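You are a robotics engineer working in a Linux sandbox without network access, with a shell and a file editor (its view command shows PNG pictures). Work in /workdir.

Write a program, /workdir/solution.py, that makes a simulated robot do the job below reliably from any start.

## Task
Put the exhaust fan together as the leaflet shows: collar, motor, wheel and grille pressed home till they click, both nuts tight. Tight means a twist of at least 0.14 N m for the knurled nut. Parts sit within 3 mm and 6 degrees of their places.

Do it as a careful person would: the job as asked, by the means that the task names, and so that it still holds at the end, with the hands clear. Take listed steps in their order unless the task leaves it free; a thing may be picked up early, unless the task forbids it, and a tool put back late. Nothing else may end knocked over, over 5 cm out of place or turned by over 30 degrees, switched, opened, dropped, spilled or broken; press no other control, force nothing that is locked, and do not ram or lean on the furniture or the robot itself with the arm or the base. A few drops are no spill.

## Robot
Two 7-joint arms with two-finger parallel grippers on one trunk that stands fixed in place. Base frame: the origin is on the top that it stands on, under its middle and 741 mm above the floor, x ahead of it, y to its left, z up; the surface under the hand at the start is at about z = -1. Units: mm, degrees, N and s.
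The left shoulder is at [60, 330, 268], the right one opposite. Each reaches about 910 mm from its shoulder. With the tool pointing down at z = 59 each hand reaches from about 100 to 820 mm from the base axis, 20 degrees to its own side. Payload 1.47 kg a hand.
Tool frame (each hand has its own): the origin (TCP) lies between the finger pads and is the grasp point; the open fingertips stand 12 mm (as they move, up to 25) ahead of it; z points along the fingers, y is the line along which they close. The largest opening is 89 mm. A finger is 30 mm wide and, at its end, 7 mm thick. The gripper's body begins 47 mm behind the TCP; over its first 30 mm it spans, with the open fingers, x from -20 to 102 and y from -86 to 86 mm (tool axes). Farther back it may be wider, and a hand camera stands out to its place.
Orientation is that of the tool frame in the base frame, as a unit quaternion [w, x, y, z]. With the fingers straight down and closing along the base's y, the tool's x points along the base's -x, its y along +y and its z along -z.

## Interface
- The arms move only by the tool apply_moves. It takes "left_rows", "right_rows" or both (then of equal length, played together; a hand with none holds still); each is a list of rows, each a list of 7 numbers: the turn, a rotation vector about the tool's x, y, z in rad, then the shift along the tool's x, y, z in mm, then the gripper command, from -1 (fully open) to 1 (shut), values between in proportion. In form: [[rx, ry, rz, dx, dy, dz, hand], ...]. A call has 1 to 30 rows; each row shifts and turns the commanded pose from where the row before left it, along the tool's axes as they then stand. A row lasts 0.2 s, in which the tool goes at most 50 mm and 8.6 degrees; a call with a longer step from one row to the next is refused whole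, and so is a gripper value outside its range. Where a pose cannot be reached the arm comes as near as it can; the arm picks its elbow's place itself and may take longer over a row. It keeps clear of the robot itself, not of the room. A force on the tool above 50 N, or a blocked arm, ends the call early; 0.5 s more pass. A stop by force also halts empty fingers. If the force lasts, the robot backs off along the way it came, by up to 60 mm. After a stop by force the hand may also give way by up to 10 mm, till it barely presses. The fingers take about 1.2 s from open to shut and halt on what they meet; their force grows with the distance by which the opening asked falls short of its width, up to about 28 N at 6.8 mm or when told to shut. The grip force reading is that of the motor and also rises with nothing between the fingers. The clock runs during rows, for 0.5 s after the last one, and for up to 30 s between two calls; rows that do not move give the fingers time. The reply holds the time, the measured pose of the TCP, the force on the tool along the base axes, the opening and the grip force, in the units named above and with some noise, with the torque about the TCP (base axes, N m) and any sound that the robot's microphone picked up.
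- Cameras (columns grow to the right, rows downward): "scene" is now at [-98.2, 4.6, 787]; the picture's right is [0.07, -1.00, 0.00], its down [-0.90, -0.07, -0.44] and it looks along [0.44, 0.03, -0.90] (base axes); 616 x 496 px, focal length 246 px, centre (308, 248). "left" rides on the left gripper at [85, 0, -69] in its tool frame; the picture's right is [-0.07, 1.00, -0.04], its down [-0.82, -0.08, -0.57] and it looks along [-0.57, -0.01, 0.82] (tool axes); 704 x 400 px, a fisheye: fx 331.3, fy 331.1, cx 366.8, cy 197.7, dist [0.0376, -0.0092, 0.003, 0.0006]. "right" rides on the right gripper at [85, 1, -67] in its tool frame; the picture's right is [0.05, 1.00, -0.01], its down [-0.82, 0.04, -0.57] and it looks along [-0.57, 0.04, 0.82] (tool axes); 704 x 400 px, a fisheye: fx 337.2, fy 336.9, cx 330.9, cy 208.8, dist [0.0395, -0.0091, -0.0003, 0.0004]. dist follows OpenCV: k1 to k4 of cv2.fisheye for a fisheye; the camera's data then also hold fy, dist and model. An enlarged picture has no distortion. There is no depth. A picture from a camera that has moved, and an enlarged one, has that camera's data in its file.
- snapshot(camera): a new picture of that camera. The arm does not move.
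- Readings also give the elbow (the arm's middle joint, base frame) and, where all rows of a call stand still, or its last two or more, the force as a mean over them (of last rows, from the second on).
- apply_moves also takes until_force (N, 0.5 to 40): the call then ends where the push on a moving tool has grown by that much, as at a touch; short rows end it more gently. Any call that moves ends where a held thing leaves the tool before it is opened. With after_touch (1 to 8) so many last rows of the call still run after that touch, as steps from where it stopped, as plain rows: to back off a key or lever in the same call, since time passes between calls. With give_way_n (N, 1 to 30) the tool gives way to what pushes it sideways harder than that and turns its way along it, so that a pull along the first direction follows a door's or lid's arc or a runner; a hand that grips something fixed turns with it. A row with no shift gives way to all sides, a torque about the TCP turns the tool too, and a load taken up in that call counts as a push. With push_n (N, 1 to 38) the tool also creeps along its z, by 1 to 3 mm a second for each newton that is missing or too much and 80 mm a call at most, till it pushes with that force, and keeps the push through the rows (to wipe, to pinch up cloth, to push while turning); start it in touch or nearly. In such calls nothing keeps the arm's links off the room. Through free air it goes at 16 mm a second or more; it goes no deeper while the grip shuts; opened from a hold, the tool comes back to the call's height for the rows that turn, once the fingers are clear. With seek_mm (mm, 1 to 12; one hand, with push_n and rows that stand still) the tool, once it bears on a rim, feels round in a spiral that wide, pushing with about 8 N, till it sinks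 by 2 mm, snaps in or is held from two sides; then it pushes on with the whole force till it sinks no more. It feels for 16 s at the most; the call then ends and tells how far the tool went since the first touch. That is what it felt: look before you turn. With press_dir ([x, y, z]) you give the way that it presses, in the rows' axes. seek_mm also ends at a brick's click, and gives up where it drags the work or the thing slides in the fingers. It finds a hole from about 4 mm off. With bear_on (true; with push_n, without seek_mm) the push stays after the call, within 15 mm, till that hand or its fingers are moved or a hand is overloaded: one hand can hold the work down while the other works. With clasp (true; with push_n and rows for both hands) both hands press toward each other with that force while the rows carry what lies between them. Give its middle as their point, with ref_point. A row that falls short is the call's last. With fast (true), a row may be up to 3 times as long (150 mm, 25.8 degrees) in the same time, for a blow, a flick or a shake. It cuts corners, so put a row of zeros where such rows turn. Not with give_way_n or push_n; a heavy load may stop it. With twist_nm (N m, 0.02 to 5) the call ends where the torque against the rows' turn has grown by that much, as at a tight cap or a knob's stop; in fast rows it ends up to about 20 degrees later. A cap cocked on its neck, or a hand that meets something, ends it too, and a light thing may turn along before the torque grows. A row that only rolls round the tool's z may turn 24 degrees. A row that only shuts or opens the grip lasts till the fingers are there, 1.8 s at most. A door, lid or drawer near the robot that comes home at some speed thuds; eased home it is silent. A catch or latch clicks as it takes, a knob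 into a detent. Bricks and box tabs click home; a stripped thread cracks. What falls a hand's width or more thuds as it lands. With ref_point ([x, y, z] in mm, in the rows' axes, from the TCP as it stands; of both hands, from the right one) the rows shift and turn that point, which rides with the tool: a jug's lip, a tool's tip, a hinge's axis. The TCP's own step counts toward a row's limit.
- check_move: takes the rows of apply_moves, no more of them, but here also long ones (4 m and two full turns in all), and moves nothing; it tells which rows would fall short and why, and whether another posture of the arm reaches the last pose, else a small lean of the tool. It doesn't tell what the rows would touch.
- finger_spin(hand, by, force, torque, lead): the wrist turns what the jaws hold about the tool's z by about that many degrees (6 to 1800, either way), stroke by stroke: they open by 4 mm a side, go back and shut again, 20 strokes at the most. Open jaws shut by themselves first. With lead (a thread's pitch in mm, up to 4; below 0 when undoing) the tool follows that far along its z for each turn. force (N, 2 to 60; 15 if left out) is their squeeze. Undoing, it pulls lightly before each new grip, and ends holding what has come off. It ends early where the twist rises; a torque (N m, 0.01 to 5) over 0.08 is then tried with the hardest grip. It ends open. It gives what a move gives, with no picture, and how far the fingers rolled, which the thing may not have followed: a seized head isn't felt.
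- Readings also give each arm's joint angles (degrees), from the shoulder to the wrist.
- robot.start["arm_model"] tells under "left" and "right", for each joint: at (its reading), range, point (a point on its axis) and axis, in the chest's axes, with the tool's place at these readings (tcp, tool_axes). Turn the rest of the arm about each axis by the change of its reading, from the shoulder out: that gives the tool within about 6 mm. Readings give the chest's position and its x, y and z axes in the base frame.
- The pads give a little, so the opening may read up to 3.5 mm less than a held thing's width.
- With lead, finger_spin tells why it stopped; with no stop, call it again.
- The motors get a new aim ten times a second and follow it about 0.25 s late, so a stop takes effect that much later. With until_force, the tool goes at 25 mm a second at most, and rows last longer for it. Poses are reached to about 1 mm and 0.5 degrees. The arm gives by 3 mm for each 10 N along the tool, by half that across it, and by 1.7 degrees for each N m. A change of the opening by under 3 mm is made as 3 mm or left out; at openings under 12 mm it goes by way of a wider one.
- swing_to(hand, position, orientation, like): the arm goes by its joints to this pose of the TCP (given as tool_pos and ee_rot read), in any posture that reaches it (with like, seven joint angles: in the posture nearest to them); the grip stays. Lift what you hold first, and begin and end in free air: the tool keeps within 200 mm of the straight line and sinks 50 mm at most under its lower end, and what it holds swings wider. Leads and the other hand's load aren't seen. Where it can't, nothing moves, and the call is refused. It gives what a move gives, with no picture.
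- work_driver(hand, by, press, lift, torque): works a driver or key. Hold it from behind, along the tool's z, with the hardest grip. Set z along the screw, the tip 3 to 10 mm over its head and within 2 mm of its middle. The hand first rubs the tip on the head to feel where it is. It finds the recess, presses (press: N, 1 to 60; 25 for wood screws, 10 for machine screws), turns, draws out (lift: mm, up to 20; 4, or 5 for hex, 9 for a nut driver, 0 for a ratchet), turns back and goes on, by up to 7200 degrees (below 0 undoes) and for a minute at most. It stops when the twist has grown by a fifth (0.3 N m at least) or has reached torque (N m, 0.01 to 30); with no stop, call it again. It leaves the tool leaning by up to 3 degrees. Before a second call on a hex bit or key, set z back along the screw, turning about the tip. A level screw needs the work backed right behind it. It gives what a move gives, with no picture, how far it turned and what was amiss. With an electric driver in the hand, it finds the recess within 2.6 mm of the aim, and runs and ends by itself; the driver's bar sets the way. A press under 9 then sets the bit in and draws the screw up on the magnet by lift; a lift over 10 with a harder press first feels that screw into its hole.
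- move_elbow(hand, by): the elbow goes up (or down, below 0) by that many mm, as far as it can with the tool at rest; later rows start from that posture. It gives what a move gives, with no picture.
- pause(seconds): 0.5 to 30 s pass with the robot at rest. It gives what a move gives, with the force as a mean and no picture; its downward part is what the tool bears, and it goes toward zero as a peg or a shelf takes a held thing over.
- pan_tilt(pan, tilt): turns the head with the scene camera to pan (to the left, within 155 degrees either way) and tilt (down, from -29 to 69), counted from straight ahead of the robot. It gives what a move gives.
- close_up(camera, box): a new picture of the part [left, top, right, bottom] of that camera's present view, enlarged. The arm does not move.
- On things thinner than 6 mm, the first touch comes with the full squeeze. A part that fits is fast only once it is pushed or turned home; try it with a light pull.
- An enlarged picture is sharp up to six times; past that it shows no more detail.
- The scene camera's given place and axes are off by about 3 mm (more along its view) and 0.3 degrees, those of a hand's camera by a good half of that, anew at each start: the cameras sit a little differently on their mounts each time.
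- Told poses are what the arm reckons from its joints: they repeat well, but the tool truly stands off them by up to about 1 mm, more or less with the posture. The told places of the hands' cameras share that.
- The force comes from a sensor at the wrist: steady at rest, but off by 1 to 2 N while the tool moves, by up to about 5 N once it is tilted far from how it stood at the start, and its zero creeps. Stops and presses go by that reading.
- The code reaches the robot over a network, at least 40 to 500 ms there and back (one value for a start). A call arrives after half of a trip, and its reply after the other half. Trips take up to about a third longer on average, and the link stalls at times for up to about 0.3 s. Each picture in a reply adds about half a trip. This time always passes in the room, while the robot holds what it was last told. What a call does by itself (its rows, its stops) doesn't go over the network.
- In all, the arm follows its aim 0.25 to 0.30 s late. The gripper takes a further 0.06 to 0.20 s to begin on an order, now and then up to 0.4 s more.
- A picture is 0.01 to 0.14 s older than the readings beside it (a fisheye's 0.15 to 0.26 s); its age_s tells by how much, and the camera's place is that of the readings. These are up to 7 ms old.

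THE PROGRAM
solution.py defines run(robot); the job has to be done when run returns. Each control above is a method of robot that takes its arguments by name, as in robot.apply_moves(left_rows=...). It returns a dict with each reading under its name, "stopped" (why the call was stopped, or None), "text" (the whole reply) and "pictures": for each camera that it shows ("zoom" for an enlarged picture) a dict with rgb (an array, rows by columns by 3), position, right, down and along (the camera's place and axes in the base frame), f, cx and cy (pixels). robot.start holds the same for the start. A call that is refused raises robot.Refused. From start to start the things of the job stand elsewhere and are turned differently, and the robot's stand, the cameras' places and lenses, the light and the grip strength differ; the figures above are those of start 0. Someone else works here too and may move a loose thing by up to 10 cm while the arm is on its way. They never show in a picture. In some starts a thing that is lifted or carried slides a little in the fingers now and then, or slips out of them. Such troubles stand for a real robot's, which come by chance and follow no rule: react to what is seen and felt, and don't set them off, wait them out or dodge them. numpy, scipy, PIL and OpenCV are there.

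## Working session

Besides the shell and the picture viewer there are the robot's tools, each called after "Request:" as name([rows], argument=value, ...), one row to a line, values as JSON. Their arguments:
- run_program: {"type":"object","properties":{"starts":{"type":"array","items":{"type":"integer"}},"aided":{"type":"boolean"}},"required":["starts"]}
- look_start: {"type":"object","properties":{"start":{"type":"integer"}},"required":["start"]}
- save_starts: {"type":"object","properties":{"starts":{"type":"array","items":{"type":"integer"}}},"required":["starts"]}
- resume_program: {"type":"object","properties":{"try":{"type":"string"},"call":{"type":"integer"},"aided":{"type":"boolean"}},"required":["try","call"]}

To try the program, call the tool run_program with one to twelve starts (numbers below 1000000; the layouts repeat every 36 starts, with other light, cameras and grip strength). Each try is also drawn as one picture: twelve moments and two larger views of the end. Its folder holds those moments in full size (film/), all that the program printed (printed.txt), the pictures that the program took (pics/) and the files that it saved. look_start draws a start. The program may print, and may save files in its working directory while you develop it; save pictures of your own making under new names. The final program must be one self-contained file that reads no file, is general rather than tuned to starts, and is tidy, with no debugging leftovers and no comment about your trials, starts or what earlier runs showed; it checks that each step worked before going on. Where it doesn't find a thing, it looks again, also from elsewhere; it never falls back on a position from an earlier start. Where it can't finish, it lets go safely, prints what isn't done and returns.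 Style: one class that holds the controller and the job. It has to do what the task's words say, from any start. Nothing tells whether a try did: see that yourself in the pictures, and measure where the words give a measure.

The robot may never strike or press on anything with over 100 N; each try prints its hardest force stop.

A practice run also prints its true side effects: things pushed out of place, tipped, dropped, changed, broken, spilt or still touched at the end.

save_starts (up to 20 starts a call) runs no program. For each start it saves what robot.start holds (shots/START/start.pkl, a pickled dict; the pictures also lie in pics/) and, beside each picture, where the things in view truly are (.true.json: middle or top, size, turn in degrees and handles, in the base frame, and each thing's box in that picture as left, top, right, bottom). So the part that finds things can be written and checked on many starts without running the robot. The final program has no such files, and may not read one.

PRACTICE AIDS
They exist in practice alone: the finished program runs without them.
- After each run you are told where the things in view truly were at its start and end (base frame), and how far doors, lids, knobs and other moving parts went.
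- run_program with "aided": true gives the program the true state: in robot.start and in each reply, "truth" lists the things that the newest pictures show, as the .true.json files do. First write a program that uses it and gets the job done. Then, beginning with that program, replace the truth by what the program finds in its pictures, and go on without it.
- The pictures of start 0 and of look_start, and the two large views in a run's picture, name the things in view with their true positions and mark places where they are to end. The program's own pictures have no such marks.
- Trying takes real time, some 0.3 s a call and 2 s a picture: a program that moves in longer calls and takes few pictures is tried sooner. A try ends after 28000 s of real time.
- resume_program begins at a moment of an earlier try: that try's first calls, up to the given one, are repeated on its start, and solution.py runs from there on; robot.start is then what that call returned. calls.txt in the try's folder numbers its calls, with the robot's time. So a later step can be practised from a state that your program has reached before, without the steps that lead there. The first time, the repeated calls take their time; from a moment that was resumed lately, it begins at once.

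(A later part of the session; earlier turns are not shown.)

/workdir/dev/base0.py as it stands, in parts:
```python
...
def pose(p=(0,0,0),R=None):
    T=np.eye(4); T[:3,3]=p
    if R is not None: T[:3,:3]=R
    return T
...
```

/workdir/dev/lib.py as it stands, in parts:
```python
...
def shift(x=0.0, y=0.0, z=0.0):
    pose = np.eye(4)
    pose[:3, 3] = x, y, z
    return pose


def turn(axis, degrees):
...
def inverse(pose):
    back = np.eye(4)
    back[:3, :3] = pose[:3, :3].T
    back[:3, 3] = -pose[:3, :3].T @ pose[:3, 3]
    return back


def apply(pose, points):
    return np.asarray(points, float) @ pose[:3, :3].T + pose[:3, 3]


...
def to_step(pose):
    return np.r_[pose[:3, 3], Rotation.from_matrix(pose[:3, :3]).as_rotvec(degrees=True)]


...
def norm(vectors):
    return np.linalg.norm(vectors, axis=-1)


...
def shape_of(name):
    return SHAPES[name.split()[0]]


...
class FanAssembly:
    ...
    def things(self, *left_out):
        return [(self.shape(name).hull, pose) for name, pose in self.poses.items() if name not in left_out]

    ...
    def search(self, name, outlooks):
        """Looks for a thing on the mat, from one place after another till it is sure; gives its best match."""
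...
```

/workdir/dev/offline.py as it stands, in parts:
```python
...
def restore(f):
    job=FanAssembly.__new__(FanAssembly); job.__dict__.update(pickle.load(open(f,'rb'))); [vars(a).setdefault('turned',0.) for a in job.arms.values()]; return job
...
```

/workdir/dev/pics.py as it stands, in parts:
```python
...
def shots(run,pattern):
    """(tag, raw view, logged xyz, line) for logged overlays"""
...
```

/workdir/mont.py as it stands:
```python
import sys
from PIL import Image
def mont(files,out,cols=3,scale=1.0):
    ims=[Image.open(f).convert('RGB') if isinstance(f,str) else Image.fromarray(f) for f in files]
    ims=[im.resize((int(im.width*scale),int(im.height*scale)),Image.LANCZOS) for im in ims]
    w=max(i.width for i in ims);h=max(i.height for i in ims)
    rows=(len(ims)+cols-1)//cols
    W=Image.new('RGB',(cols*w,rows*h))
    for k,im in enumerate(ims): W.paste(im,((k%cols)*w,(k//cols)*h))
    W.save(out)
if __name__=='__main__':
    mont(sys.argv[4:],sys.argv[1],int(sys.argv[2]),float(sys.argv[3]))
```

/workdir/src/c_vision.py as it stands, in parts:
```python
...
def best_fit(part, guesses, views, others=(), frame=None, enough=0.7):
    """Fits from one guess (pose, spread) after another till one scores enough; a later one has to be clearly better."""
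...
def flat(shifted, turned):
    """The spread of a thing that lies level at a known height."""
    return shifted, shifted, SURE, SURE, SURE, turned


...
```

View /workdir/v/m.png

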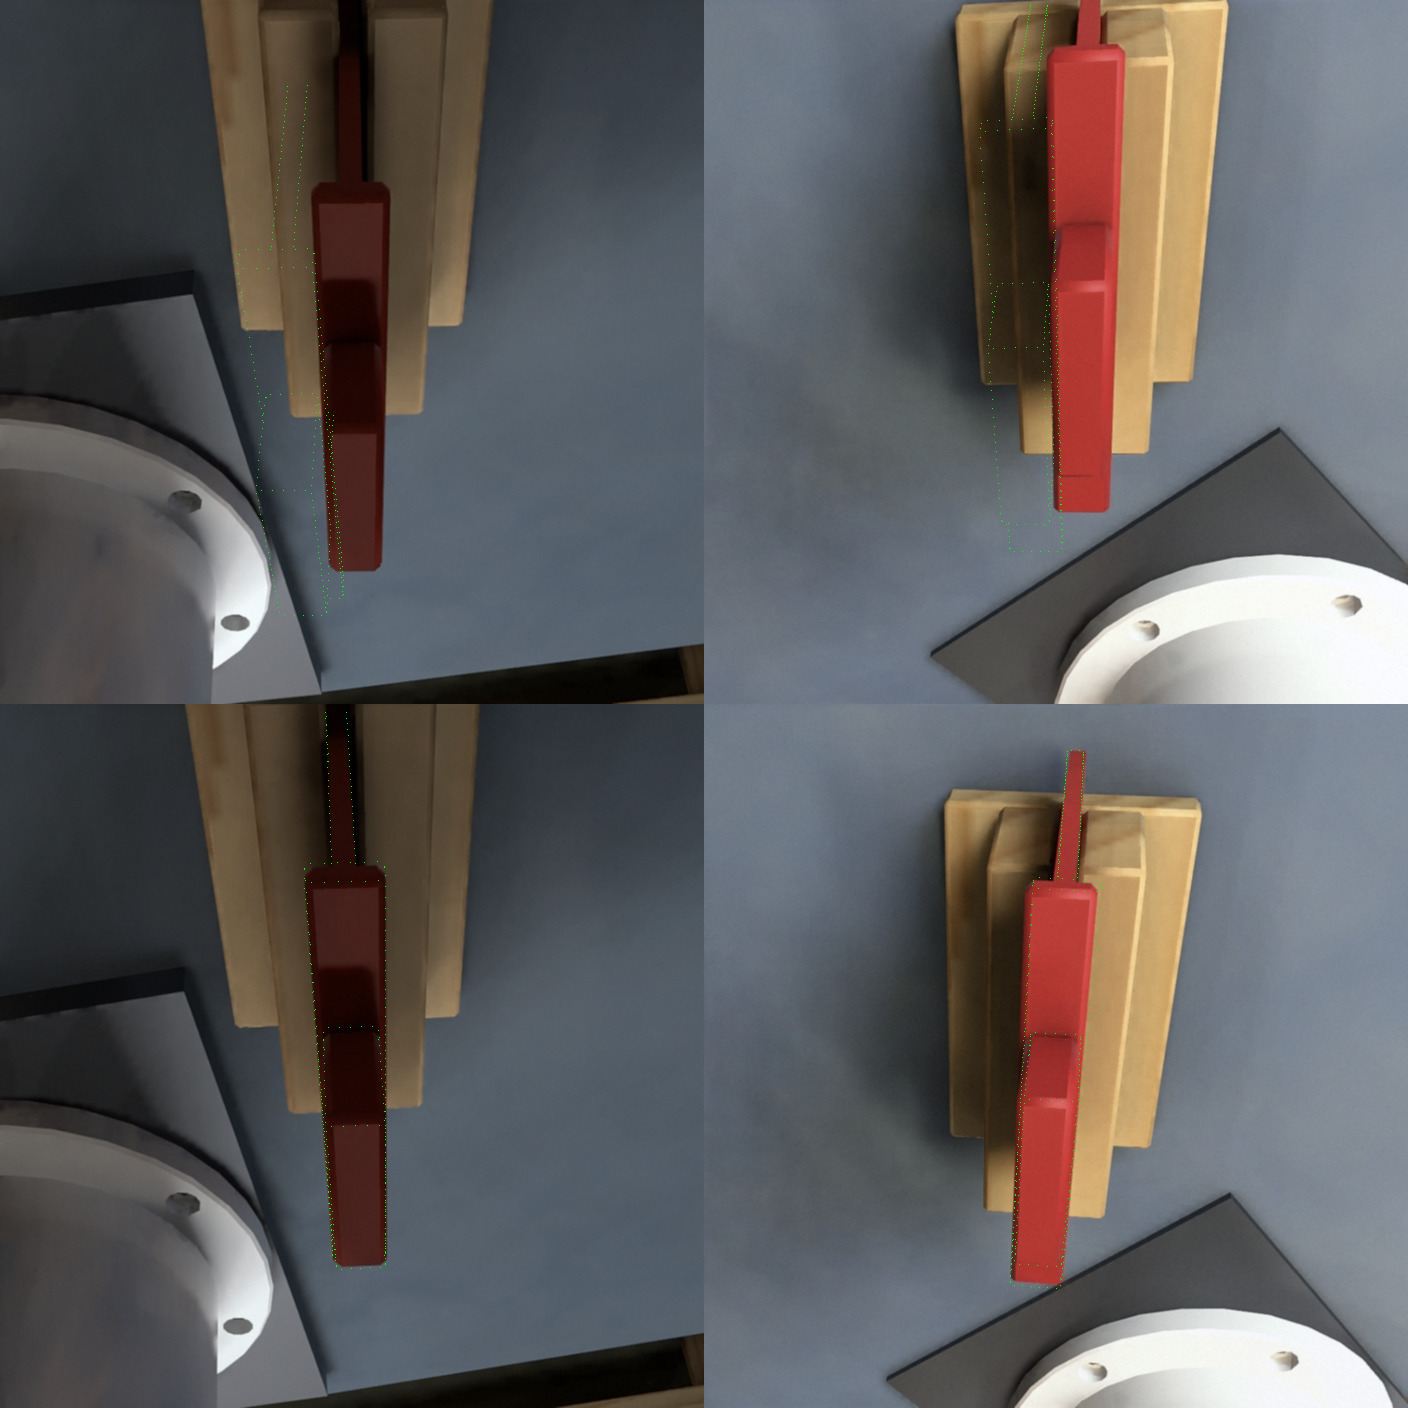

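```bash
cd /workdir && cat src/c_vision.py
```

```text
# ---------------------------------------------------------------- pictures

SURE = 0.05
MAT_LENGTH, MAT_WIDTH = 1200, 840


def camera_pose(picture):
    pose = shift(*picture['position'])
    pose[:3, :3] = Rotation.from_matrix(np.array([picture[k] for k in ('right', 'down', 'along')]).T).as_matrix()
    return pose


def lens_pixels(lens, points):
    """Where points, given in a camera's own axes, lie in its plain picture."""
    sideways = np.maximum(norm(points[:, :2]), 1e-9)
    angle = np.minimum(np.arctan2(sideways, points[:, 2]), 1.3)
    if lens.get('model') == 'fisheye':
        radius = angle * np.polyval([*lens['dist'][::-1], 1], angle ** 2)
    else:
        radius = np.tan(angle)
    return np.array([lens['cx'], lens['cy']]) + lens['f'] * points[:, :2] * (radius / sideways)[:, None]


def slopes(image):
    return [cv2.Sobel(image, cv2.CV_32F, *order, scale=1 / 8) for order in ((1, 0), (0, 1))]


def edge_field(dx, dy, faint):
    """Edge directions as doubled-angle vectors, of length near 1 on edges well above the faint level."""
    xx, yy, xy = (np.einsum('ijk,ijk->ij', a, b) for a, b in ((dx, dx), (dy, dy), (dx, dy)))
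    strongest = cv2.dilate(xx + yy, np.ones((3, 3), np.uint8))
    return np.dstack([xx - yy, 2 * xy]) / (strongest + np.float32(faint ** 2))[..., None]


def doubled(normals):
    return np.stack([normals[..., 0] ** 2 - normals[..., 1] ** 2, 2 * normals[..., 0] * normals[..., 1]], -1)


def make_view(picture, mount, robot_bodies):
    """An undistorted picture, made ready for matching."""
    image = cv2.GaussianBlur(16 * np.sqrt(picture['rgb'].astype(np.float32) + 20), (0, 0), 0.9)
    dx, dy = slopes(image)
    faint = max(2.5 * float(np.median(np.hypot(norm(dx[::4, ::4]), norm(dy[::4, ::4])))), 1.2)
    return SimpleNamespace(rgb=picture['rgb'], image=image, dx=dx, dy=dy, faint=min(faint, 4.0),
                           field=edge_field(dx, dy, 1.5 * min(faint, 4.0)), pose=camera_pose(picture) @ mount,
                           f=picture['f'], centre=np.array([picture['cx'], picture['cy']]) - 0.5,
                           size=np.array(image.shape[1::-1]), robot=robot_bodies)


def project(view, points):
    local = apply(inverse(view.pose), points)
    return view.centre + view.f * local[..., :2] / np.maximum(local[..., 2:], 1.0)


def in_frame(view, pixels, border=3):
    return ((pixels >= border) & (pixels <= view.size - 1 - border)).all(-1)


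def sample(image, pixels):
    return cv2.remap(image, pixels.astype(np.float32), None, cv2.INTER_LINEAR, borderMode=cv2.BORDER_REPLICATE)


def in_sight(points, eye, bodies):
    """Which points the eye sees past the bodies, each of them (solids, pose)."""
    seen = np.ones(len(points), bool)
    for solids, pose in bodies if len(points) else ():
        back = inverse(pose)
        seen[seen] = ~hidden(solids, apply(back, points[seen]), apply(back, eye))
    return seen


def facing_edges(part, eye):
    """The edge points and directions that the part turns to an eye, which is given in the part's frame."""
    rims, rims_along = outlines(part.solids, eye, part.spacing)
    points, along = np.r_[part.points, rims], np.r_[part.along, rims_along]
    facing = ~hidden(part.solids, points, eye) & (norm(np.cross(along, eye - points)) > 0.15 * norm(eye - points))
    return points[facing], along[facing]


def seen_edges(part, pose, view, others):
    """The part's edge points and directions that the view can show, and their share of those facing it."""
    points, along = facing_edges(part, apply(inverse(pose), view.pose[:3, 3]))
    placed = apply(pose, points)
    seen = in_frame(view, project(view, placed))
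    seen[seen] = in_sight(placed[seen], view.pose[:3, 3], [*view.robot, *others])
    return points[seen], along[seen], seen.mean()


def edge_pixels(view, pose, frame, points, along):
    """Pixels and normals of edge points, and how the pixels move with a step of the frame."""
    placed = apply(pose, points)
    pixels = project(view, placed)
    tangents = project(view, apply(pose, points + 0.1 * along)) - pixels
    normals = tangents[:, ::-1] * [1, -1] / np.maximum(norm(tangents), 1e-9)[:, None]
    axes = frame[:3, :3].T
    motions = [*axes, *(np.radians(np.cross(axis, placed - frame[:3, 3])) for axis in axes)]
    return pixels, normals, np.stack([project(view, placed + 0.01 * m) - pixels for m in motions], -1) * 100


def unexplained(view, known):
    """The view without its soft shadows and the edges that the known things, each (part, pose), account for."""
    keep, directions = np.ones((*view.size[::-1], 1), np.float32), view.field / (norm(view.field)[..., None] + 1e-9)
    around = np.mgrid[-4:5, -4:5].reshape(2, -1).T
    for part, pose in known:
        points, along, _ = seen_edges(part, pose, view, ())
        if len(points):
            pixels, normals, _ = edge_pixels(view, pose, pose, points, along)
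            columns, rows = np.moveaxis(np.clip(pixels.round().astype(int)[:, None] + around, 0, view.size - 1), -1, 0)
            alike = (directions[rows, columns] * doubled(normals)[:, None]).sum(-1) > 0.93
            keep[rows[alike], columns[alike]] = 0
    sharpness = norm(np.dstack([view.dx, view.dy])) / (norm(np.dstack(slopes(cv2.GaussianBlur(view.image, (0, 0), 3)))) + 0.3)
    sharp = np.clip(sharpness - 1.1, 0, 1)[..., None]
    return changed(view, field=keep * sharp * view.field, dx=keep * view.dx, dy=keep * view.dy)


def edge_offsets(view, pixels, normals, width):
    """How far along the normals the picture's edges lie, and how sure each is, from 0 to 1."""
    steps = np.arange(-int(2.5 * width) - 2, int(2.5 * width) + 3)
    grid = pixels[:, None] + steps[:, None] * normals[:, None]
    dx, dy = sample(view.dx, grid), sample(view.dy, grid)
    nx, ny = normals.T[:, :, None, None]
    across, lengthwise = norm(dx * nx + dy * ny), norm(dx * ny - dy * nx)[:, 1:-1]
    before, here, after = across[:, :-2], across[:, 1:-1], across[:, 2:]
    peak = (here > before) & (here >= after) & (here > 1.8 * lengthwise)
    offsets = steps[1:-1] + peak * 0.5 * (before - after) / np.minimum(before - 2 * here + after, -1e-6)
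    weights = peak * here ** 4 / (here ** 4 + view.faint ** 4) * np.exp(-0.5 * (offsets / width) ** 2)
    return (weights ** 2 * offsets).sum(1) / ((weights ** 2).sum(1) + 1e-12), weights.max(1)


def fit(part, pose, views, spread, others=(), frame=None):
    """Lays the part's edges onto the pictures' edges.

    spread says how far off the pose may be, along and about the frame's axes. The result holds the
    pose, the share of the part in view (seen) and the share of that which met an edge (score).
    """
    frame = shift(*apply(pose, part.middle)) if frame is None else frame
    local, spread, step = inverse(frame) @ pose, np.asarray(spread, float), np.zeros(6)
    random = np.random.default_rng(0)
    views = [view for view in views if in_frame(view, project(view, apply(pose, part.skin))).any()]

    def sightings():
        found = [(view, view.f / max(apply(inverse(view.pose) @ pose, part.middle)[2], 50),
                  *seen_edges(part, frame @ from_step(step) @ local, view, others)) for view in views]
        return [entry for entry in found if len(entry[2]) >= 12]

    shown = sightings()
    if not shown:
        return SimpleNamespace(pose=pose, score=0.0, seen=0.0)
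    stride = max(1, sum(len(entry[2]) for entry in shown) // 200)
    rough = [(view, scale, *edge_pixels(view, pose, frame, points[::stride], along[::stride]))
             for view, scale, points, along, _ in shown]
    effect = np.sqrt(np.concatenate([(motion ** 2).sum(1) / scale ** 2 for _, scale, _, _, motion in rough]).mean(0))
    trials = np.r_[[step], random.uniform(-2, 2, (2000, 6)) * spread]
    for blur in np.geomspace(max(0.4 * (spread * effect).max(), 0.8), 0.5, 5):
        merit = 0.0
        for view, scale, pixels, normals, motion in rough:
            size = 2 * max(1, round(blur * scale)) + 1
            field = cv2.blur(cv2.blur(view.field, (size, size)), (size, size))
            moved = pixels + (trials @ motion.reshape(-1, 6).T).reshape(len(trials), -1, 2)
            merit = merit + np.einsum('tnk,nk->t', sample(field, moved), doubled(normals))
        best = trials[np.argsort(-merit)[:25]]
        jitter = random.normal(size=(1000, 6)) * np.minimum(0.7 * blur / (effect + 1e-6), 0.5 * spread)
        trials = np.r_[best, np.clip(np.repeat(best, 40, 0) + jitter, -2.2 * spread, 2.2 * spread)]
    step = best[0]
    for widths in ((1.2, 0.8, 0.6), (0.5, 0.4, 0.3, 0.3, 0.45)):
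        shown = sightings()
        if not shown:
            return SimpleNamespace(pose=pose, score=0.0, seen=0.0)
        for width in widths:
            now = frame @ from_step(step)
            firmness, pull, sure = np.diag(spread ** -2), -step / spread ** 2, []
            for view, scale, points, along, _ in shown:
                pixels, normals, motion = edge_pixels(view, now @ local, now, points, along)
                window = max(width * scale, 0.6 + 1.2 * width)
                offsets, weights = edge_offsets(view, pixels, normals, window)
                rows = np.einsum('nk,nkj->nj', normals, motion) / (2 * window)
                firmness = firmness + rows.T @ (rows * weights[:, None])
                pull = pull + rows.T @ (weights * offsets) / (2 * window)
                sure.append(weights)
            step = step + np.linalg.solve(firmness, pull)
    return SimpleNamespace(pose=frame @ from_step(step) @ local, score=float(np.concatenate(sure).mean()),
                           seen=min(1.0, sum(entry[4] for entry in shown)))


def best_fit(part, guesses, views, others=(), frame=None, enough=0.7):
    """Fits from one guess (pose, spread) after another till one scores enough; a later one has to be clearly better."""
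    best = None
    for pose, spread in guesses:
        found = fit(part, pose, views, spread, others, frame)
        if best is None or found.score > best.score + 0.2 * (1 - max(best.score, 0.7)):
            best = found
        if best.score > enough:
            break
    return best


def flat(shifted, turned):
    """The spread of a thing that lies level at a known height."""
    return shifted, shifted, SURE, SURE, SURE, turned


def evidence(part, pose, views, others):
    """How many of the part's edge points the views bear out, less a share of those that they don't."""
    total = 0.0
    for view in views:
        points, along, _ = seen_edges(part, pose, view, others)
        if len(points):
            pixels, normals, _ = edge_pixels(view, pose, pose, points, along)
            total += (edge_offsets(view, pixels, normals, 1.5)[1] - 0.3).sum()
    return total


def ribbing(pose, height, views):
    """How strongly a nut shows ribs at that height, in those views that show enough of its side."""
    total = 0.0
    for view in views:
        eye = unit(apply(inverse(pose), view.pose[:3, 3]))
        if 16 < lean(eye) < 164:
            angles = np.radians(heading(eye) + np.arange(-42, 43, 3))
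            ring = apply(pose, np.c_[11.6 * np.cos(angles), 11.6 * np.sin(angles), np.full(len(angles), height)])
            rings = project(view, ring + np.linspace(-0.6, 0.6, 5)[:, None, None] * pose[:3, 2])
            total += norm(np.diff(sample(view.image, rings).mean(0), 2, axis=0)).mean()
    return total


def tones(view):
    """Log brightness and log red-to-blue ratio of each pixel, counted from those of the blue mat."""
    if not hasattr(view, 'tones'):
        logs = np.log(cv2.blur(view.rgb, (3, 3)).astype(np.float32) + 10)
        both = np.dstack([logs.mean(2), logs[..., 0] - logs[..., 2]])
        some = both[::8, ::8].reshape(-1, 2)
        view.tones = both - np.median(some[some[:, 1] <= np.percentile(some[:, 1], 20)], axis=0)
    return view.tones


def coloured(part, values):
    light, warmth = np.moveaxis(values, -1, 0)
    return (part.light[0] < light) & (light < part.light[1]) & (part.warmth[0] < warmth) & (warmth < part.warmth[1])


def colour_share(part, pose, views, others=()):
    """How much of the part's face has the part's colour in the views."""
    middle = apply(pose, part.middle)
    points, values = middle + 0.85 * (apply(pose, part.skin) - middle), [np.zeros((0, 2))]
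    for view in views:
        shown = points[in_frame(view, project(view, points))]
        shown = shown[in_sight(shown, view.pose[:3, 3], others and [*view.robot, *others])]
        if len(shown):
            values.append(sample(tones(view), project(view, shown)[None])[0])
    values = np.concatenate(values)
    return coloured(part, values).sum() / max(len(values), 10) * (values[:, 1] > part.warmest).any()


def mat_points(view):
    """Points of the table's plane at which the view shows the blue mat that the robot stands on."""
    ticks = np.arange(-1400.0, 1400.0, 10.0)
    grid = np.stack(np.meshgrid(ticks, ticks, [0.0]), -1)[:, :, 0]
    pixels = project(view, grid)
    shown = in_frame(view, pixels)
    light, warmth = np.moveaxis(sample(tones(view), pixels), -1, 0)
    near = norm(grid) < 350
    bluest = near & (warmth <= np.percentile(warmth[near], 25))
    unlike = np.maximum(np.abs(warmth - np.median(warmth[bluest])), np.abs(light - np.median(light[bluest])) / 3.6)
    found = []
    for tolerance in (0.11, 0.14, 0.17, 0.2):
        patches = cv2.morphologyEx((shown & (unlike < tolerance)).astype(np.uint8), cv2.MORPH_OPEN, np.ones((5, 5), np.uint8))
        _, labels, sizes, _ = cv2.connectedComponentsWithStats(patches)
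        patches[sizes[labels, cv2.CC_STAT_AREA] < 200] = 0
        groups = cv2.connectedComponents(cv2.dilate(patches, np.ones((31, 31), np.uint8)))[1]
        points = grid[(patches > 0) & (groups == np.median(groups[bluest]))][:, :2].astype(np.float32)
        if len(found) and (np.sort(cv2.minAreaRect(points)[1]) > np.add((MAT_WIDTH, MAT_LENGTH), 30)).any():
            break
        found = points
    return found


def make_plan(views, table, low, high, cell=1.25):
    """The edges of views that were all taken from one place, as seen from above on the table's plane."""
    eye, size = views[0].pose[:3, 3], np.ceil((high - low) / cell).astype(int)
    field = np.zeros((*size[::-1], 2), np.float32)
    for view in views:
        to_pixels = (np.c_[view.f * np.eye(3, 2), [*view.centre, 1]]
                     @ (inverse(view.pose) @ shift(*low, table))[:3, [0, 1, 3]] * [cell, cell, 1])
        coarser = max(cell * view.f / (eye[2] - table), 1.0)
        layers = cv2.GaussianBlur(view.image, (0, 0), 0.35 * coarser), np.pad(np.full(view.size[::-1] - 6, 255, np.uint8), 3)
        image, inside = (cv2.warpPerspective(layer, to_pixels, size, flags=cv2.INTER_LINEAR | cv2.WARP_INVERSE_MAP,
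                                             borderMode=cv2.BORDER_REPLICATE) for layer in layers)
        left, top, width, height = cv2.boundingRect(inside)
        patch = np.s_[max(top - 3, 0):top + height + 3, max(left - 3, 0):left + width + 3]
        edges = edge_field(*slopes(image[patch]), 1.5 * view.faint * np.sqrt(coarser))
        np.copyto(field[patch], edges, where=inside[patch][..., None] == 255)
    return SimpleNamespace(field=field, eye=eye, table=table, low=low, high=high, cell=cell)


def blank_out(plan, points):
    """Takes the edges of a known thing, given by points on its skin, out of the plan."""
    rays = points - plan.eye
    cells = (plan.eye[:2] + rays[:, :2] * (plan.table - plan.eye[2]) / np.minimum(rays[:, 2:], -1) - plan.low) / plan.cell
    cv2.fillConvexPoly(plan.field, cv2.convexHull(np.clip(cells, -9000, 9000).astype(np.int32)), 0)


def likely_poses(part, rest, plan, count=150):
    """The poses on the table at which the part's level edges meet the plan's edges best."""
    points, along = apply(rest, part.points), part.along @ rest[:3, :3].T
    eyes = [apply(inverse(rest) @ turn('z', a), [400, 0, 800]) for a in range(20, 360, 90)]
    use = (np.abs(along[:, 2]) < 0.1) & (sum(~hidden(part.solids, part.points, eye) for eye in eyes) >= 3)
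    points, directions = points[use], -doubled(along[use, :2])
    levels = np.round(points[:, 2] / 8)
    extent = norm(points[:, :2]).max()
    cell = float(np.clip(extent / 18, 1.5, 7))
    half = int(extent / cell) + 2
    size = tuple(int(n) for n in (plan.high - plan.low) / cell)
    smooth = cv2.GaussianBlur(plan.field, (0, 0), 0.6 * cell / plan.cell)
    layers = []
    for level in np.unique(levels):
        if np.mean(levels == level) > 0.04:
            grow = (plan.eye[2] - plan.table) / (plan.eye[2] - plan.table - points[levels == level, 2].mean())
            corner = plan.eye[:2] + grow * (plan.low - half * cell - plan.eye[:2]) - plan.low
            layers.append((levels == level, cv2.warpAffine(
                smooth, np.c_[np.eye(2) * grow * cell, corner] / plan.cell, (size[0] + 2 * half, size[1] + 2 * half),
                flags=cv2.INTER_LINEAR | cv2.WARP_INVERSE_MAP)))
    repeat = part.repeat if rest[2, 2] > 0.99 else 360
    best, best_yaw = np.full(size[::-1], -np.inf, np.float32), np.zeros(size[::-1], np.float32)
    for yaw in np.linspace(0, repeat, int(np.radians(repeat) * extent / (1.8 * cell)) + 1, endpoint=False):
        column, row = np.round(apply(turn('z', yaw), points)[:, :2] / cell).astype(int).T + half
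        turned = directions @ turn('z', 2 * yaw)[:2, :2].T
        merit = 0.0
        for chosen, layer in layers:
            pattern = np.zeros((2 * half + 1, 2 * half + 1, 2), np.float32)
            np.add.at(pattern, (row[chosen], column[chosen]), turned[chosen])
            merit = merit + cv2.matchTemplate(layer, pattern, cv2.TM_CCORR)
        best_yaw[merit > best] = yaw
        best = np.maximum(best, merit)
    rows, columns = np.nonzero((best == cv2.dilate(best, np.ones((7, 7), np.uint8))) & (best > 0.03 * len(points)))
    order = np.argsort(-best[rows, columns])[:count]
    return [shift(*(plan.low + cell * np.array([c, r])), plan.table) @ turn('z', best_yaw[r, c]) @ rest
            for r, c in zip(rows[order], columns[order])]


CELLS = 12


@functools.lru_cache(1)
def aspects(name):
    """Turns of a part from all sides, each with the pattern of edges that it then shows to an eye on the z axis."""
    part, turns, patterns = shape_of(name), [], []
    rolls = np.array([turn('z', roll) for roll in range(0, 360, 12)])
    for slant in range(0, 181, 12):
        for spin in np.linspace(0, part.repeat, int(part.repeat / 13 * np.sin(np.radians(slant))) + 1, endpoint=False):
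            facing = turn('y', slant) @ turn('z', spin) @ shift(*-part.middle)
            points, along = facing_edges(part, apply(inverse(facing), (0, 0, 550)))
            placed, ways = carried(rolls @ facing, points), carried(rolls @ facing, along + part.middle)[..., :2]
            cells = np.round(placed[..., :2] / (1 - placed[..., 2:] / 550) / part.radius * (CELLS - 1)).astype(int) + CELLS
            pattern = np.zeros((len(rolls), 2 * CELLS + 1, 2 * CELLS + 1, 2), np.float32)
            np.add.at(pattern, (np.arange(len(rolls))[:, None], cells[..., 1], cells[..., 0]),
                      doubled(ways[..., ::-1]) / (norm(ways)[..., None] + 0.05))
            turns.append(rolls @ facing)
            patterns.append(pattern.reshape(len(rolls), -1) / norm(pattern.reshape(len(rolls), -1))[:, None])
    return np.concatenate(turns), np.concatenate(patterns)


def tumbled_poses(name, view, middles):
    """Poses of any turn near the given middles, with how well the view's edges around the part's colour bear them out."""
    part, eye = shape_of(name), view.pose[:3, 3]
    middles = middles[in_frame(view, project(view, middles))]
    if not len(middles):
        return []
    scale, cell = view.f / np.median(norm(middles - eye)), part.radius / (CELLS - 1)

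    def disc(diameter):
        return cv2.getStructuringElement(cv2.MORPH_ELLIPSE, (2 * int(diameter * scale / 2) + 1,) * 2)

    mask = cv2.morphologyEx(coloured(part, tones(view)).astype(np.uint8), cv2.MORPH_OPEN, disc(0 if name == 'grille' else 6))
    cover = cv2.blur(mask.astype(np.float32), disc(part.radius).shape)
    middles = middles[cover[tuple(project(view, middles).astype(int).T[::-1])] > 0.3]
    middles = middles[in_sight(middles, eye, view.robot)]
    field = cv2.GaussianBlur(view.field * cv2.dilate(mask, disc(5))[..., None], (0, 0), 0.7 * cell * scale)
    ticks = cell * np.arange(-CELLS, CELLS + 1)
    grid, (turns, patterns), found = np.stack(np.meshgrid(ticks, ticks, [0.0]), -1).reshape(-1, 3), aspects(name), []
    for first in range(0, len(middles), 500):
        frames = np.tile(np.eye(4), (len(middles[first:first + 500]), 1, 1))
        frames[:, :3, 3] = middles[first:first + 500]
        toward = unit(eye - frames[:, :3, 3])
        right = unit(view.pose[:3, 0] - toward * (toward @ view.pose[:3, 0])[:, None])
        frames[:, :3, :3] = np.stack([right, np.cross(toward, right), toward], -1)
        merits = sample(field, project(view, carried(frames, grid))).reshape(len(frames), -1) @ patterns.T
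        found += zip(merits.max(1), frames @ turns[merits.argmax(1)], frames)
    return found
```

```bash
cd /workdir && cat dev/offline.py dev/pics.py dev/dev.py dev/ed.py
```

```text
import sys,json,glob,pickle,time
sys.path.insert(0,'/workdir')
exec(compile(''.join(open(f).read() for f in sorted(glob.glob('/workdir/src/[a-e]_*.py'))),'/workdir/dev/lib.py','exec'))
open('/workdir/dev/lib.py','w').write(''.join(open(f).read() for f in sorted(glob.glob('/workdir/src/[a-e]_*.py'))))
from PIL import Image
from scipy.optimize import least_squares
from mont import mont
np.set_printoptions(precision=2,suppress=True,linewidth=200)
def load(f):
    p=json.load(open(f.replace('.png','.json'))); p['rgb']=np.array(Image.open(f).convert('RGB')); return p
TN={'fan housing':'housing','duct collar':'collar','damper flap':'flap','slotted block':'block','fan motor':'motor','blower wheel':'wheel','inlet plate':'plate','knurled nut':'nut','fan grille':'grille','leaflet':'leaflet'}
def truth_poses(tr):
    P={};k=0
    table=min(t['foot_top_z'][0] for t in tr if t['name'] in TN)
    for t in tr:
        n=TN.get(t['name'])
        if not n: continue
        if n=='nut': k+=1; n=f'nut {k}'
        b=shift(*t['centre'][:2],table)@turn('z',t['yaw']); s=shape_of(n)
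        P[n]=b@{'housing':shift(-4),'collar':turn('z',180)@SHAPES['collar'].rests[1],'leaflet':shift(0,-22)@SHAPES['leaflet'].rests[1],'flap':shift(z=8)}.get(n,np.eye(4))
    if 'flap' in P: P['block']=P['flap']@shift(z=-8)
    return P,table
def fake(n):
    st=pickle.load(open(f'/workdir/shots/{n}/start.pkl','rb'))
    job=FanAssembly(SimpleNamespace(start=st))
    tr=list(json.load(open(f'/workdir/shots/{n}/pics/000_scene.true.json')).values())[1]
    job.mat=mat_points(make_view(st['pictures']['scene'],np.eye(4),[]))
    job.state=dict(st)
    for h in HANDS:
        job.state[h+'_joint angles']=job.homes[h]; T=forward(job.arms[h],job.homes[h][None])[0][0]
        job.state[h+'_tool_pos']=T[:3,3]; job.state[h+'_ee_rot']=Rotation.from_matrix(T[:3,:3]).as_quat(scalar_first=True)
    return job,*truth_poses(tr)
def draw(view,items,k=1,others=()):
    im=cv2.resize(view.rgb,None,fx=k,fy=k,interpolation=cv2.INTER_CUBIC)
    for part,pose in items:
        pts,_,_=seen_edges(part,pose,view,others)
        for u,v in (project(view,apply(pose,pts))+.5)*k-.5: 
            im[int(round(v)),int(round(u))]=(0,255,0)
    return im
def restore(f):
    job=FanAssembly.__new__(FanAssembly); job.__dict__.update(pickle.load(open(f,'rb'))); [vars(a).setdefault('turned',0.) for a in job.arms.values()]; return job
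def setq(job,h,q,w=None):
    q=np.array(q,float); job.state[h+'_joint angles']=q; T=forward(job.arms[h],q[None])[0][0]
    job.state[h+'_tool_pos']=T[:3,3]; job.state[h+'_ee_rot']=Rotation.from_matrix(T[:3,:3]).as_quat(scalar_first=True)
    job.arms[h].turned=q[0]+q[2]
    if w: job.state[h+'_gripper_width']=w
from dev.offline import *
import re,os
def shots(run,pattern):
    """(tag, raw view, logged xyz, line) for logged overlays"""
    fs=sorted(glob.glob(f'{run}/pics/*zoom.png')); cache=f'{run}/thumbs.npy'
    th=lambda f: np.array(Image.open(f).convert('RGB').resize((16,16),Image.BOX),float)
    T=np.load(cache) if os.path.exists(cache) else np.array([th(f) for f in fs]); np.save(cache,T)
    for l in open(f'{run}/log.txt'):
        m=re.search(pattern+r'.*?\[(.*?)\].* (o\d+_\w+\.jpg)',l)
        if m:
            k=np.abs(T-th(f'{run}/{m[2]}')).sum((1,2,3)).argmin()
            yield m[2],make_view(load(fs[k]),np.eye(4),[]),np.array(m[1].split(),float),l


# ================================================================ DEV HARNESS
import pickle, base64, time, traceback
from PIL import Image
np.set_printoptions(precision=2, suppress=True, linewidth=220)
SAVED = None
class Dev(FanAssembly):
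    n = 0; k = 0
    def __init__(self, robot):
        self.logf = open('log.txt', 'w')
        if SAVED:
            self.__dict__.update(pickle.loads(base64.b64decode(SAVED))); self.robot = robot
            for l in self.lenses.values(): l['rgb'] = np.zeros(l['rgb'], np.uint8)
            [vars(a).setdefault('turned',0.) for a in self.arms.values()]
            self.call('pause', seconds=0.5)
        else:
            super().__init__(robot)
    def log(self, *a):
        print(*a, file=self.logf, flush=True)
    def dump(self, tag):
        d = {k: v for k, v in self.__dict__.items() if k not in ('robot', 'logf')}
        d['lenses'] = {k: {**l, 'rgb': l['rgb'].shape} for k, l in self.lenses.items()}
        d['state'] = {k: v for k, v in self.state.items() if k != 'pictures'}; d['heard'] = ''
        if d['load']: d['load'] = SimpleNamespace(**{**vars(d['load']), 'back': None})
        pickle.dump(d, open(f'state_{self.n:03d}_{tag.replace(" ", "")}.pkl', 'wb')); self.log('== state', self.n, tag)
    def call(self, control, **a):
        try:
            r = super().call(control, **a)
        except RuntimeError as e:
            self.log('   RAISED in', control, e, self.state['clock'], self.tool(getattr(self,'h','left'))[:3,3], self.state['stopped']); self.n += 'refused' not in str(e); raise
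        self.n += 1
        if 'left_tool_pos' in r and control != 'pan_tilt':
            h = a.get('hand') or ('left' if 'left_rows' in a else 'right' if 'right_rows' in a else getattr(self, 'h', 'left')); self.h = h
            extra = [l for l in r['text'].split('\n') if not l.startswith(('left_', 'right_', 'chest', 'head', 'clock')) and 'joints allow' not in l]
            opts = {k: v for k, v in a.items() if k not in ('hand', 'position', 'orientation', 'like', 'left_rows', 'right_rows')}
            q = f"q{np.round(r[h + '_joint angles']).astype(int).tolist()} dq{np.abs(np.subtract(r[h + '_joint angles'], a['like'])).max():.0f}" if control == 'swing_to' else f"F{r.get(h + '_mean force', r[h + '_contact_force'])} T{r[h + '_ft_torque']}"
            if control != 'pause' or extra:
                self.log(f"{self.n} {r['clock']} {control[:5]} {h[0]} {r[h + '_tool_pos']} {q} w{r[h + '_gripper_width']}/{r[h + '_finger_force']}".replace(', ', ','), opts or '', ' '.join(extra).split('; the commanded')[0].replace('the force on the tool changed by as much as was asked','TOUCH'))
        return r
    def note(self, kind, *a):
        if kind in ('search', 'measure', 'load'):
            name, f = a[:2]
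            if f is None: return self.log('  ', kind, name, None)
            d = to_step(inverse(self.poses[name]) @ f.pose) if name in self.poses else ''
            tag = ''
            if len(a) > 2:
                v = a[2]; self.k += 1; tag = f'o{self.k:03d}_{name.replace(" ", "")}.jpg'; im = v.rgb.copy()
                part = self.shape(name)
                pts = seen_edges(part, f.pose, v, self.things(name) if kind == 'measure' else [])[0]
                for u, w in np.round(project(v, apply(f.pose, pts))).astype(int): im[w, u] = (0, 255, 0)
                Image.fromarray(im).save(tag, quality=92, subsampling=0)
            self.log('  ', kind, name, f'{f.score:.2f}/{f.seen:.2f}', f.pose[:3, 3], 'd', d, tag)
        else:
            self.log('  ', kind, *a)
            if kind == 'TROUBLE': self.log('   cpu', round(time.process_time()))
import re
def sub(path, old, new, count=1):
    s=open(path).read()
    assert s.count(old)>=1, ('missing', old[:80])
    assert count!=1 or s.count(old)==1, ('ambiguous', old[:80])
    open(path,'w').write(s.replace(old,new))
def method(name, text, path='/workdir/src/e_job.py'):
    """replace a method / function by name (text may hold several or none)"""
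    s=open(path).read()
    m=re.search(r'^( *)def '+name+r'\(', s, re.M); assert m, name
    ind=m.group(1); rest=s[m.end():]
    e=re.search(r'\n\n+(?= {0,%d}\S)'%len(ind), rest)
    end=m.end()+(e.start() if e else len(rest.rstrip('\n')))
    text=text.strip('\n')
    if not text: s=s[:m.start()]+s[m.end()+e.end():]
    else: s=s[:m.start()]+text+s[end:]
    open(path,'w').write(s)
J='/workdir/src/e_job.py'; V='/workdir/src/c_vision.py'; A='/workdir/src/d_arm.py'; B='/workdir/src/b_parts.py'; G='/workdir/src/a_geometry.py'
```

```bash
cd /workdir && grep -h "TROUBLE" runs/03[6-9]*/log.txt runs/04[01]*/log.txt | sed 's/nut [12]/nut/' | sort | uniq -c | sort -rn; ls -d runs/03[6-9]* runs/04[01]* | wc -l; grep -H "measure flap 0\.[0-5]" runs/03[6-9]*/log.txt runs/04*/log.txt | cut -c1-170 | head -40
```

```text
      7    TROUBLE the nut was not between the fingers
      7    TROUBLE the motor slipped out of the fingers
      7    TROUBLE the left arm was stopped on its way
      7    TROUBLE the collar is no longer where it was
      6    TROUBLE the fingers did not get to the collar
      6    TROUBLE the collar slipped out of the fingers
      6    TROUBLE no hand reaches the place
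      5    TROUBLE the plate slipped out of the fingers
      5    TROUBLE the motor was not between the fingers
      5    TROUBLE the flap is no longer where it was
      4    TROUBLE the nut slipped out of the fingers
      4    TROUBLE the flap slipped out of the fingers
      3    TROUBLE the right arm was stopped on its way
      3    TROUBLE the plate lay where no hand could get at it
      2    TROUBLE the plate was not between the fingers
      2    TROUBLE the plate is no longer where it was
      2    TROUBLE the grille was not between the fingers
      2    TROUBLE the grille lay where no hand could get at it
      2    TROUBLE the flap was not found
      2    TROUBLE the flap lay where no hand could get at it
      2    TROUBLE the flap cannot be fitted as it is held
      2    TROUBLE the collar was not between the fingers
      1    TROUBLE the wheel was not between the fingers
      1    TROUBLE the wheel slipped out of the fingers
      1    TROUBLE the wheel is no longer where it was
      1    TROUBLE the grille slipped out of the fingers
      1    TROUBLE the flap was not between the fingers
      1    TROUBLE the flap is not in its guide
      1    TROUBLE the flap is not in hand
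      1    TROUBLE the fingers did not get to the nut
      1    TROUBLE the fingers did not get to the motor
      1    TROUBLE the collar lies another way round
      1    TROUBLE the collar lay where no hand could get at it
53
runs/038_start50/log.txt:   measure flap 0.24/0.80 [-521.5  -439.91    1.44] d [ -1.32 -12.06  -3.06  -5.29  -1.16   6.84] o016_flap.jpg
runs/038_start50/log.txt:   measure flap 0.35/0.70 [-142.24  531.04   45.69] d [-27.19  -0.38  -9.1    0.27   8.04  -1.14] o017_flap.jpg
runs/038_start50/log.txt:   measure flap 0.44/1.00 [-124.83  558.39   29.62] d [ 9.68  1.64 -3.31 10.49  2.14  0.83] o018_flap.jpg
runs/038_start50/log.txt:   measure flap 0.17/1.00 [-130.62  575.84   16.54] d [ 13.31  14.38 -14.91  -5.83  -7.6  -12.53] o019_flap.jpg
runs/038_start82/log.txt:   measure flap 0.45/1.00 [143.96 165.36  81.99] d [19.04  5.77  4.69  3.15 -5.18  3.99] o018_flap.jpg
runs/038_start82/log.txt:   measure flap 0.39/1.00 [328.85 604.15 -10.09] d [-4.9  -2.51 -4.97  0.56 -2.72  0.46] o019_flap.jpg
runs/043_start121/log.txt:   measure flap 0.35/0.76 [ 161.64 -420.76    0.33] d [ 9.51  7.88  0.   -0.   -0.    4.86] o012_flap.jpg
runs/044_start121/log.txt:   measure flap 0.42/0.74 [ 163.06 -425.93    4.09] d [ 4.15  3.82  3.56 -2.52  3.67  1.47] o011_flap.jpg
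runs/044_start121/log.txt:   measure flap 0.34/0.77 [ 159.53 -419.88    0.54] d [9.14 7.02 0.   0.   0.   3.95] o013_flap.jpg
runs/044_start126/log.txt:   measure flap 0.43/0.91 [ 227.48 -394.56    6.48] d [ 2.64 -7.6   0.   -0.   -0.    4.34] o017_flap.jpg
runs/044_start126/log.txt:   measure flap 0.19/0.78 [-111.23 -354.48   -1.52] d [36.07 -6.59  0.    0.    0.   22.24] o018_flap.jpg
runs/044_start126/log.txt:   measure flap 0.20/0.79 [-109.01 -351.69   -1.18] d [36.67 -6.98  0.    0.   -0.   21.43] o022_flap.jpg
```

```bash
cd /workdir && cat > dev/t18.py <<'E'
from dev.pics import *
import sys,collections
rng=np.random.default_rng(0)
res=collections.defaultdict(lambda:np.zeros(7))
def G0(p): return [(p,s) for s in (flat(5, 4), flat(12, 10), (5, 5, 4, 4, 4, 4))]
def G1(p): return G0(p)+[(shift(*12*turn('z',a)[:3,0])@p,(5,5,2,2,2,4)) for a in range(0,360,60)]
for run in sorted(glob.glob('runs/04[014]_*'))[int(sys.argv[1])::3]:
    for name in ('flap','collar','motor','wheel','plate','nut 1','grille'):
        st=glob.glob(f'{run}/state_*_{name.replace(" ","")}_0.pkl')
        if not st: continue
        job=restore(st[0])
        if name not in job.poses: continue
        for tag,v,xyz,l in shots(run,'measure '+name):
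            sc=float(re.search(r' (\d\.\d\d)/',l)[1])
            if sc<0.6: continue
            p=job.poses[name].copy(); p[:3,3]=xyz; part=shape_of(name); oth=job.things(name)
            t=best_fit(part,[(p,(1,1,1,1,1,4))],[v],oth)
            if t.score<0.55: break
            for k in range(4):
                a=rng.uniform(0,6.28); r=rng.uniform(6,18)
                q=shift(r*np.cos(a),r*np.sin(a),rng.normal()*1.5)@t.pose@turn('z',0)
                row=[1]
                for G in (G0,G1):
                    t0=time.process_time()
                    f=best_fit(part,G(q),[v],oth); e=norm(apply(f.pose,part.middle)[:2]-apply(t.pose,part.middle)[:2])
                    row+=[e>3 and f.score<0.45, e>3 and f.score>=0.45,time.process_time()-t0]
                res[name]+=row
            break
for n,r in res.items(): print(n,r)
E
for i in 0 1 2; do python3 -m dev.t18 $i > v/t18_$i.txt 2>&1 & done; wait; cat v/t18_*.txt; nproc
```

```text
flap [44.    1.    8.    8.86  0.    4.   14.33]
motor [40.    0.    0.    8.36  0.    0.    8.43]
wheel [40.    0.    0.   12.69  0.    0.   18.85]
plate [40.    0.    0.   12.67  0.    0.   14.43]
nut 1 [40.    0.    0.    6.86  0.    0.    6.74]
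grille [40.    0.    2.   13.42  0.    2.   18.65]
flap [40.    3.    8.   10.04  0.    4.   16.84]
motor [32.    0.    0.    6.11  0.    0.    5.85]
wheel [36.    0.    0.   14.48  0.    0.   30.08]
plate [32.    0.    0.   10.18  0.    0.   13.1 ]
nut 1 [32.    0.    0.    4.93  0.    0.    5.2 ]
grille [32.    0.    2.   12.69  0.    2.   16.22]
flap [40.    0.    9.    9.13  0.    4.   11.28]
motor [40.    0.    0.    9.55  0.    0.   10.11]
wheel [40.    0.    0.   14.86  0.    0.   21.1 ]
plate [40.    0.    0.   12.67  0.    0.   13.47]
nut 1 [40.    0.    0.    6.84  0.    0.    6.6 ]
grille [40.    0.    5.   13.72  0.    3.   15.29]
2
```

```bash
cd /workdir && cat > dev/t18.py <<'E'
from dev.pics import *
import sys,collections
rng=np.random.default_rng(0)
res=collections.defaultdict(lambda:0)
def G0(p): return [(p,s) for s in (flat(5, 4), flat(12, 10), (5, 5, 4, 4, 4, 4))]
def G1(p): return G0(p)+[(shift(*12*turn('z',a)[:3,0])@p,flat(5,4)) for a in range(0,360,60)]
for run in sorted(glob.glob('runs/04[014]_*'))[int(sys.argv[1])::2]:
    for name in ('flap','collar','grille'):
        st=glob.glob(f'{run}/state_*_{name.replace(" ","").replace("collar","flap")}_0.pkl')
        if not st: continue
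        job=restore(st[0])
        if name not in job.poses: continue
        for tag,v,xyz,l in shots(run,'measure '+name):
            sc=float(re.search(r' (\d\.\d\d)/',l)[1])
            if sc<0.6: continue
            p=job.poses[name].copy(); p[:3,3]=xyz; part=shape_of(name); oth=job.things(name)
            t=best_fit(part,[(p,(1,1,1,1,1,4))],[v],oth)
            if t.score<0.55: break
            for k in range(4):
                a=rng.uniform(0,6.28); r=rng.uniform(6,18)
                q=shift(r*np.cos(a),r*np.sin(a),rng.normal()*1.5)@t.pose@turn('z',0)
                row=[1]; out=[]
                for G,en in ((G0,.7),(G1,.7),(G1,.8)):
                    t0=time.process_time()
                    f=best_fit(part,G(q),[v],oth,enough=en); e=norm(apply(f.pose,part.middle)[:2]-apply(t.pose,part.middle)[:2])
                    row+=[e>3 and f.score<0.45, e>3 and f.score>=0.45,time.process_time()-t0]
                    out.append(f'{f.score:.2f} {to_step(inverse(t.pose)@f.pose)[[0,1,2,5]].round(1)}')
                if row[5] or row[8]: print(run[5:],name,round(t.score,2),*out,sep=' | ')
                res[name]+=np.array(row)
            break
for n,r in res.items(): print(n,r)
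E
for i in 0 1; do python3 -m dev.t18 $i > v/t18_$i.txt 2>&1 & done; wait; cat v/t18_[01].txt
```

```text
040_start96 | grille | 0.9 | 0.71 [ 0.1 -9.   0.3 -0. ] | 0.71 [ 0.1 -9.   0.3 -0. ] | 0.90 [ 0.1 -0.   0.2 -0. ]
040_start98 | flap | 0.88 | 0.67 [ 8.1 -2.6 -1.1  1.6] | 0.76 [ 8.6 -2.7 -1.1  0.3] | 0.87 [-0.   0.7 -1.1 -0. ]
040_start98 | flap | 0.88 | 0.68 [ 8.2 -4.3  0.5  1.7] | 0.75 [  8.6 -15.2   0.4   0.3] | 0.88 [-0.  -0.3  0.4  0. ]
040_start98 | flap | 0.88 | 0.78 [-0.1  3.1 -1.5 -0. ] | 0.78 [-0.1  3.1 -1.5 -0. ] | 0.89 [-2.4 11.4 -7.4  0.3]
041_start108 | flap | 0.79 | 0.72 [ 0.  -5.1 -0.6  0. ] | 0.72 [ 0.  -5.1 -0.6  0. ] | 0.80 [ 0.   0.2 -0.5 -0. ]
041_start110 | flap | 0.76 | 0.77 [ 0.1  4.5 -2.9  0.2] | 0.77 [ 0.1  4.5 -2.9  0.2] | 0.77 [ 0.1  4.5 -2.9  0.2]
041_start114 | flap | 0.8 | 0.76 [-0.1 -4.2 -0.1 -0.1] | 0.76 [-0.1 -4.2 -0.1 -0.1] | 0.81 [-0.   0.1 -0.1  0. ]
041_start116 | grille | 0.89 | 0.73 [ 0.  -8.9 -0.1 -0. ] | 0.73 [ 0.  -8.9 -0.1 -0. ] | 0.73 [ 0.  -8.9 -0.1 -0. ]
044_start121 | flap | 0.87 | 0.76 [ 0.7 -3.3 -1.1  0. ] | 0.76 [ 0.7 -3.3 -1.1  0. ] | 0.84 [-0.   0.3  1.2 -0. ]
044_start121 | flap | 0.87 | 0.85 [-0.   4.1 -2.1 -0.1] | 0.85 [-0.   4.1 -2.1 -0.1] | 0.85 [-0.   4.1 -2.1 -0.1]
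044_start121 | flap | 0.87 | 0.51 [ -7.8 -16.7   1.1   1.5] | 0.79 [ -0.  -13.3   1.3  -0. ] | 0.84 [-0.   0.9  1.6 -0. ]
044_start129 | flap | 0.86 | 0.71 [ 9.3 11.2 -5.1  0.4] | 0.71 [ 9.3 11.2 -5.1  0.4] | 0.87 [ 0.   0.7  1.  -0. ]
044_start129 | flap | 0.86 | 0.75 [-0.1  8.1 -3.   0.2] | 0.75 [-0.1  8.1 -3.   0.2] | 0.80 [-0.7 -1.9 -3.  -1.1]
flap [60.    1.   16.   13.84  0.   11.   20.33  0.    3.   44.78]
grille [52.    0.    2.   19.26  0.    2.   24.26  0.    1.   34.77]
040_start105 | flap | 0.76 | 0.72 [ 6.5 -2.7 -0.3 -0.6] | 0.72 [ 6.5 -2.7 -0.3 -0.6] | 0.72 [ 6.5 -2.7 -0.3 -0.6]
040_start99 | flap | 0.84 | 0.77 [ 0.   2.4 -1.6  0. ] | 0.77 [ 0.   2.4 -1.6  0. ] | 0.85 [ 1.1  9.3 -4.5 -0. ]
041_start111 | flap | 0.81 | 0.45 [ 9.3 -1.4  1.6  1.1] | 0.74 [-0.   4.5  1.5  0.1] | 0.82 [-0.  -0.5  1.4 -0. ]
041_start111 | flap | 0.81 | 0.81 [-3.2 11.9 -6.8 -0.1] | 0.81 [-3.2 11.9 -6.8 -0.1] | 0.81 [-3.2 11.9 -6.8 -0.1]
041_start113 | grille | 0.89 | 0.71 [-0.   9.2 -0.2 -0. ] | 0.71 [-0.   9.2 -0.2 -0. ] | 0.88 [ 0.   0.1 -0.2 -0. ]
041_start115 | grille | 0.81 | 0.60 [ 0.  -4.3  0.1 -0. ] | 0.60 [ 0.  -4.3  0.1 -0. ] | 0.60 [ 0.  -4.3  0.1 -0. ]
041_start117 | flap | 0.75 | 0.72 [-0.  -3.3 -0.6  0. ] | 0.72 [-0.  -3.3 -0.6  0. ] | 0.83 [-0.3 -5.7  4.4  0.1]
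041_start117 | flap | 0.75 | 0.78 [ 0.1 -4.7  3.7 -0.1] | 0.78 [ 0.1 -4.7  3.7 -0.1] | 0.78 [ 0.1 -4.7  3.7 -0.1]
041_start119 | flap | 0.84 | 0.70 [ 0.1  4.7 -1.4  0.5] | 0.70 [ 0.1  4.7 -1.4  0.5] | 0.80 [-0.   0.7 -1.5  0. ]
044_start124 | grille | 0.77 | 0.60 [-9.  -0.   0.1 -0. ] | 0.60 [-9.  -0.   0.1 -0. ] | 0.60 [-9.  -0.   0.1 -0. ]
044_start131 | flap | 0.8 | 0.80 [-0.   4.9  0.5 -0.1] | 0.80 [-0.   4.9  0.5 -0.1] | 0.80 [-0.   4.9  0.5 -0.1]
044_start131 | flap | 0.8 | 0.74 [ 0.1 -1.1  2.4 -0.1] | 0.74 [ 0.1 -1.1  2.4 -0.1] | 0.79 [-0.   0.1 -0.4 -0. ]
044_start133 | flap | 0.7 | 0.70 [ 6.8 -2.7 -0.3 -0.9] | 0.70 [ 6.8 -2.7 -0.3 -0.9] | 0.70 [ 6.8 -2.7 -0.3 -0.9]
flap [64.    3.   12.   14.48  0.    9.   23.77  0.    7.   43.59]
grille [60.    0.    3.   23.7   0.    3.   40.59  0.    2.   55.53]
```

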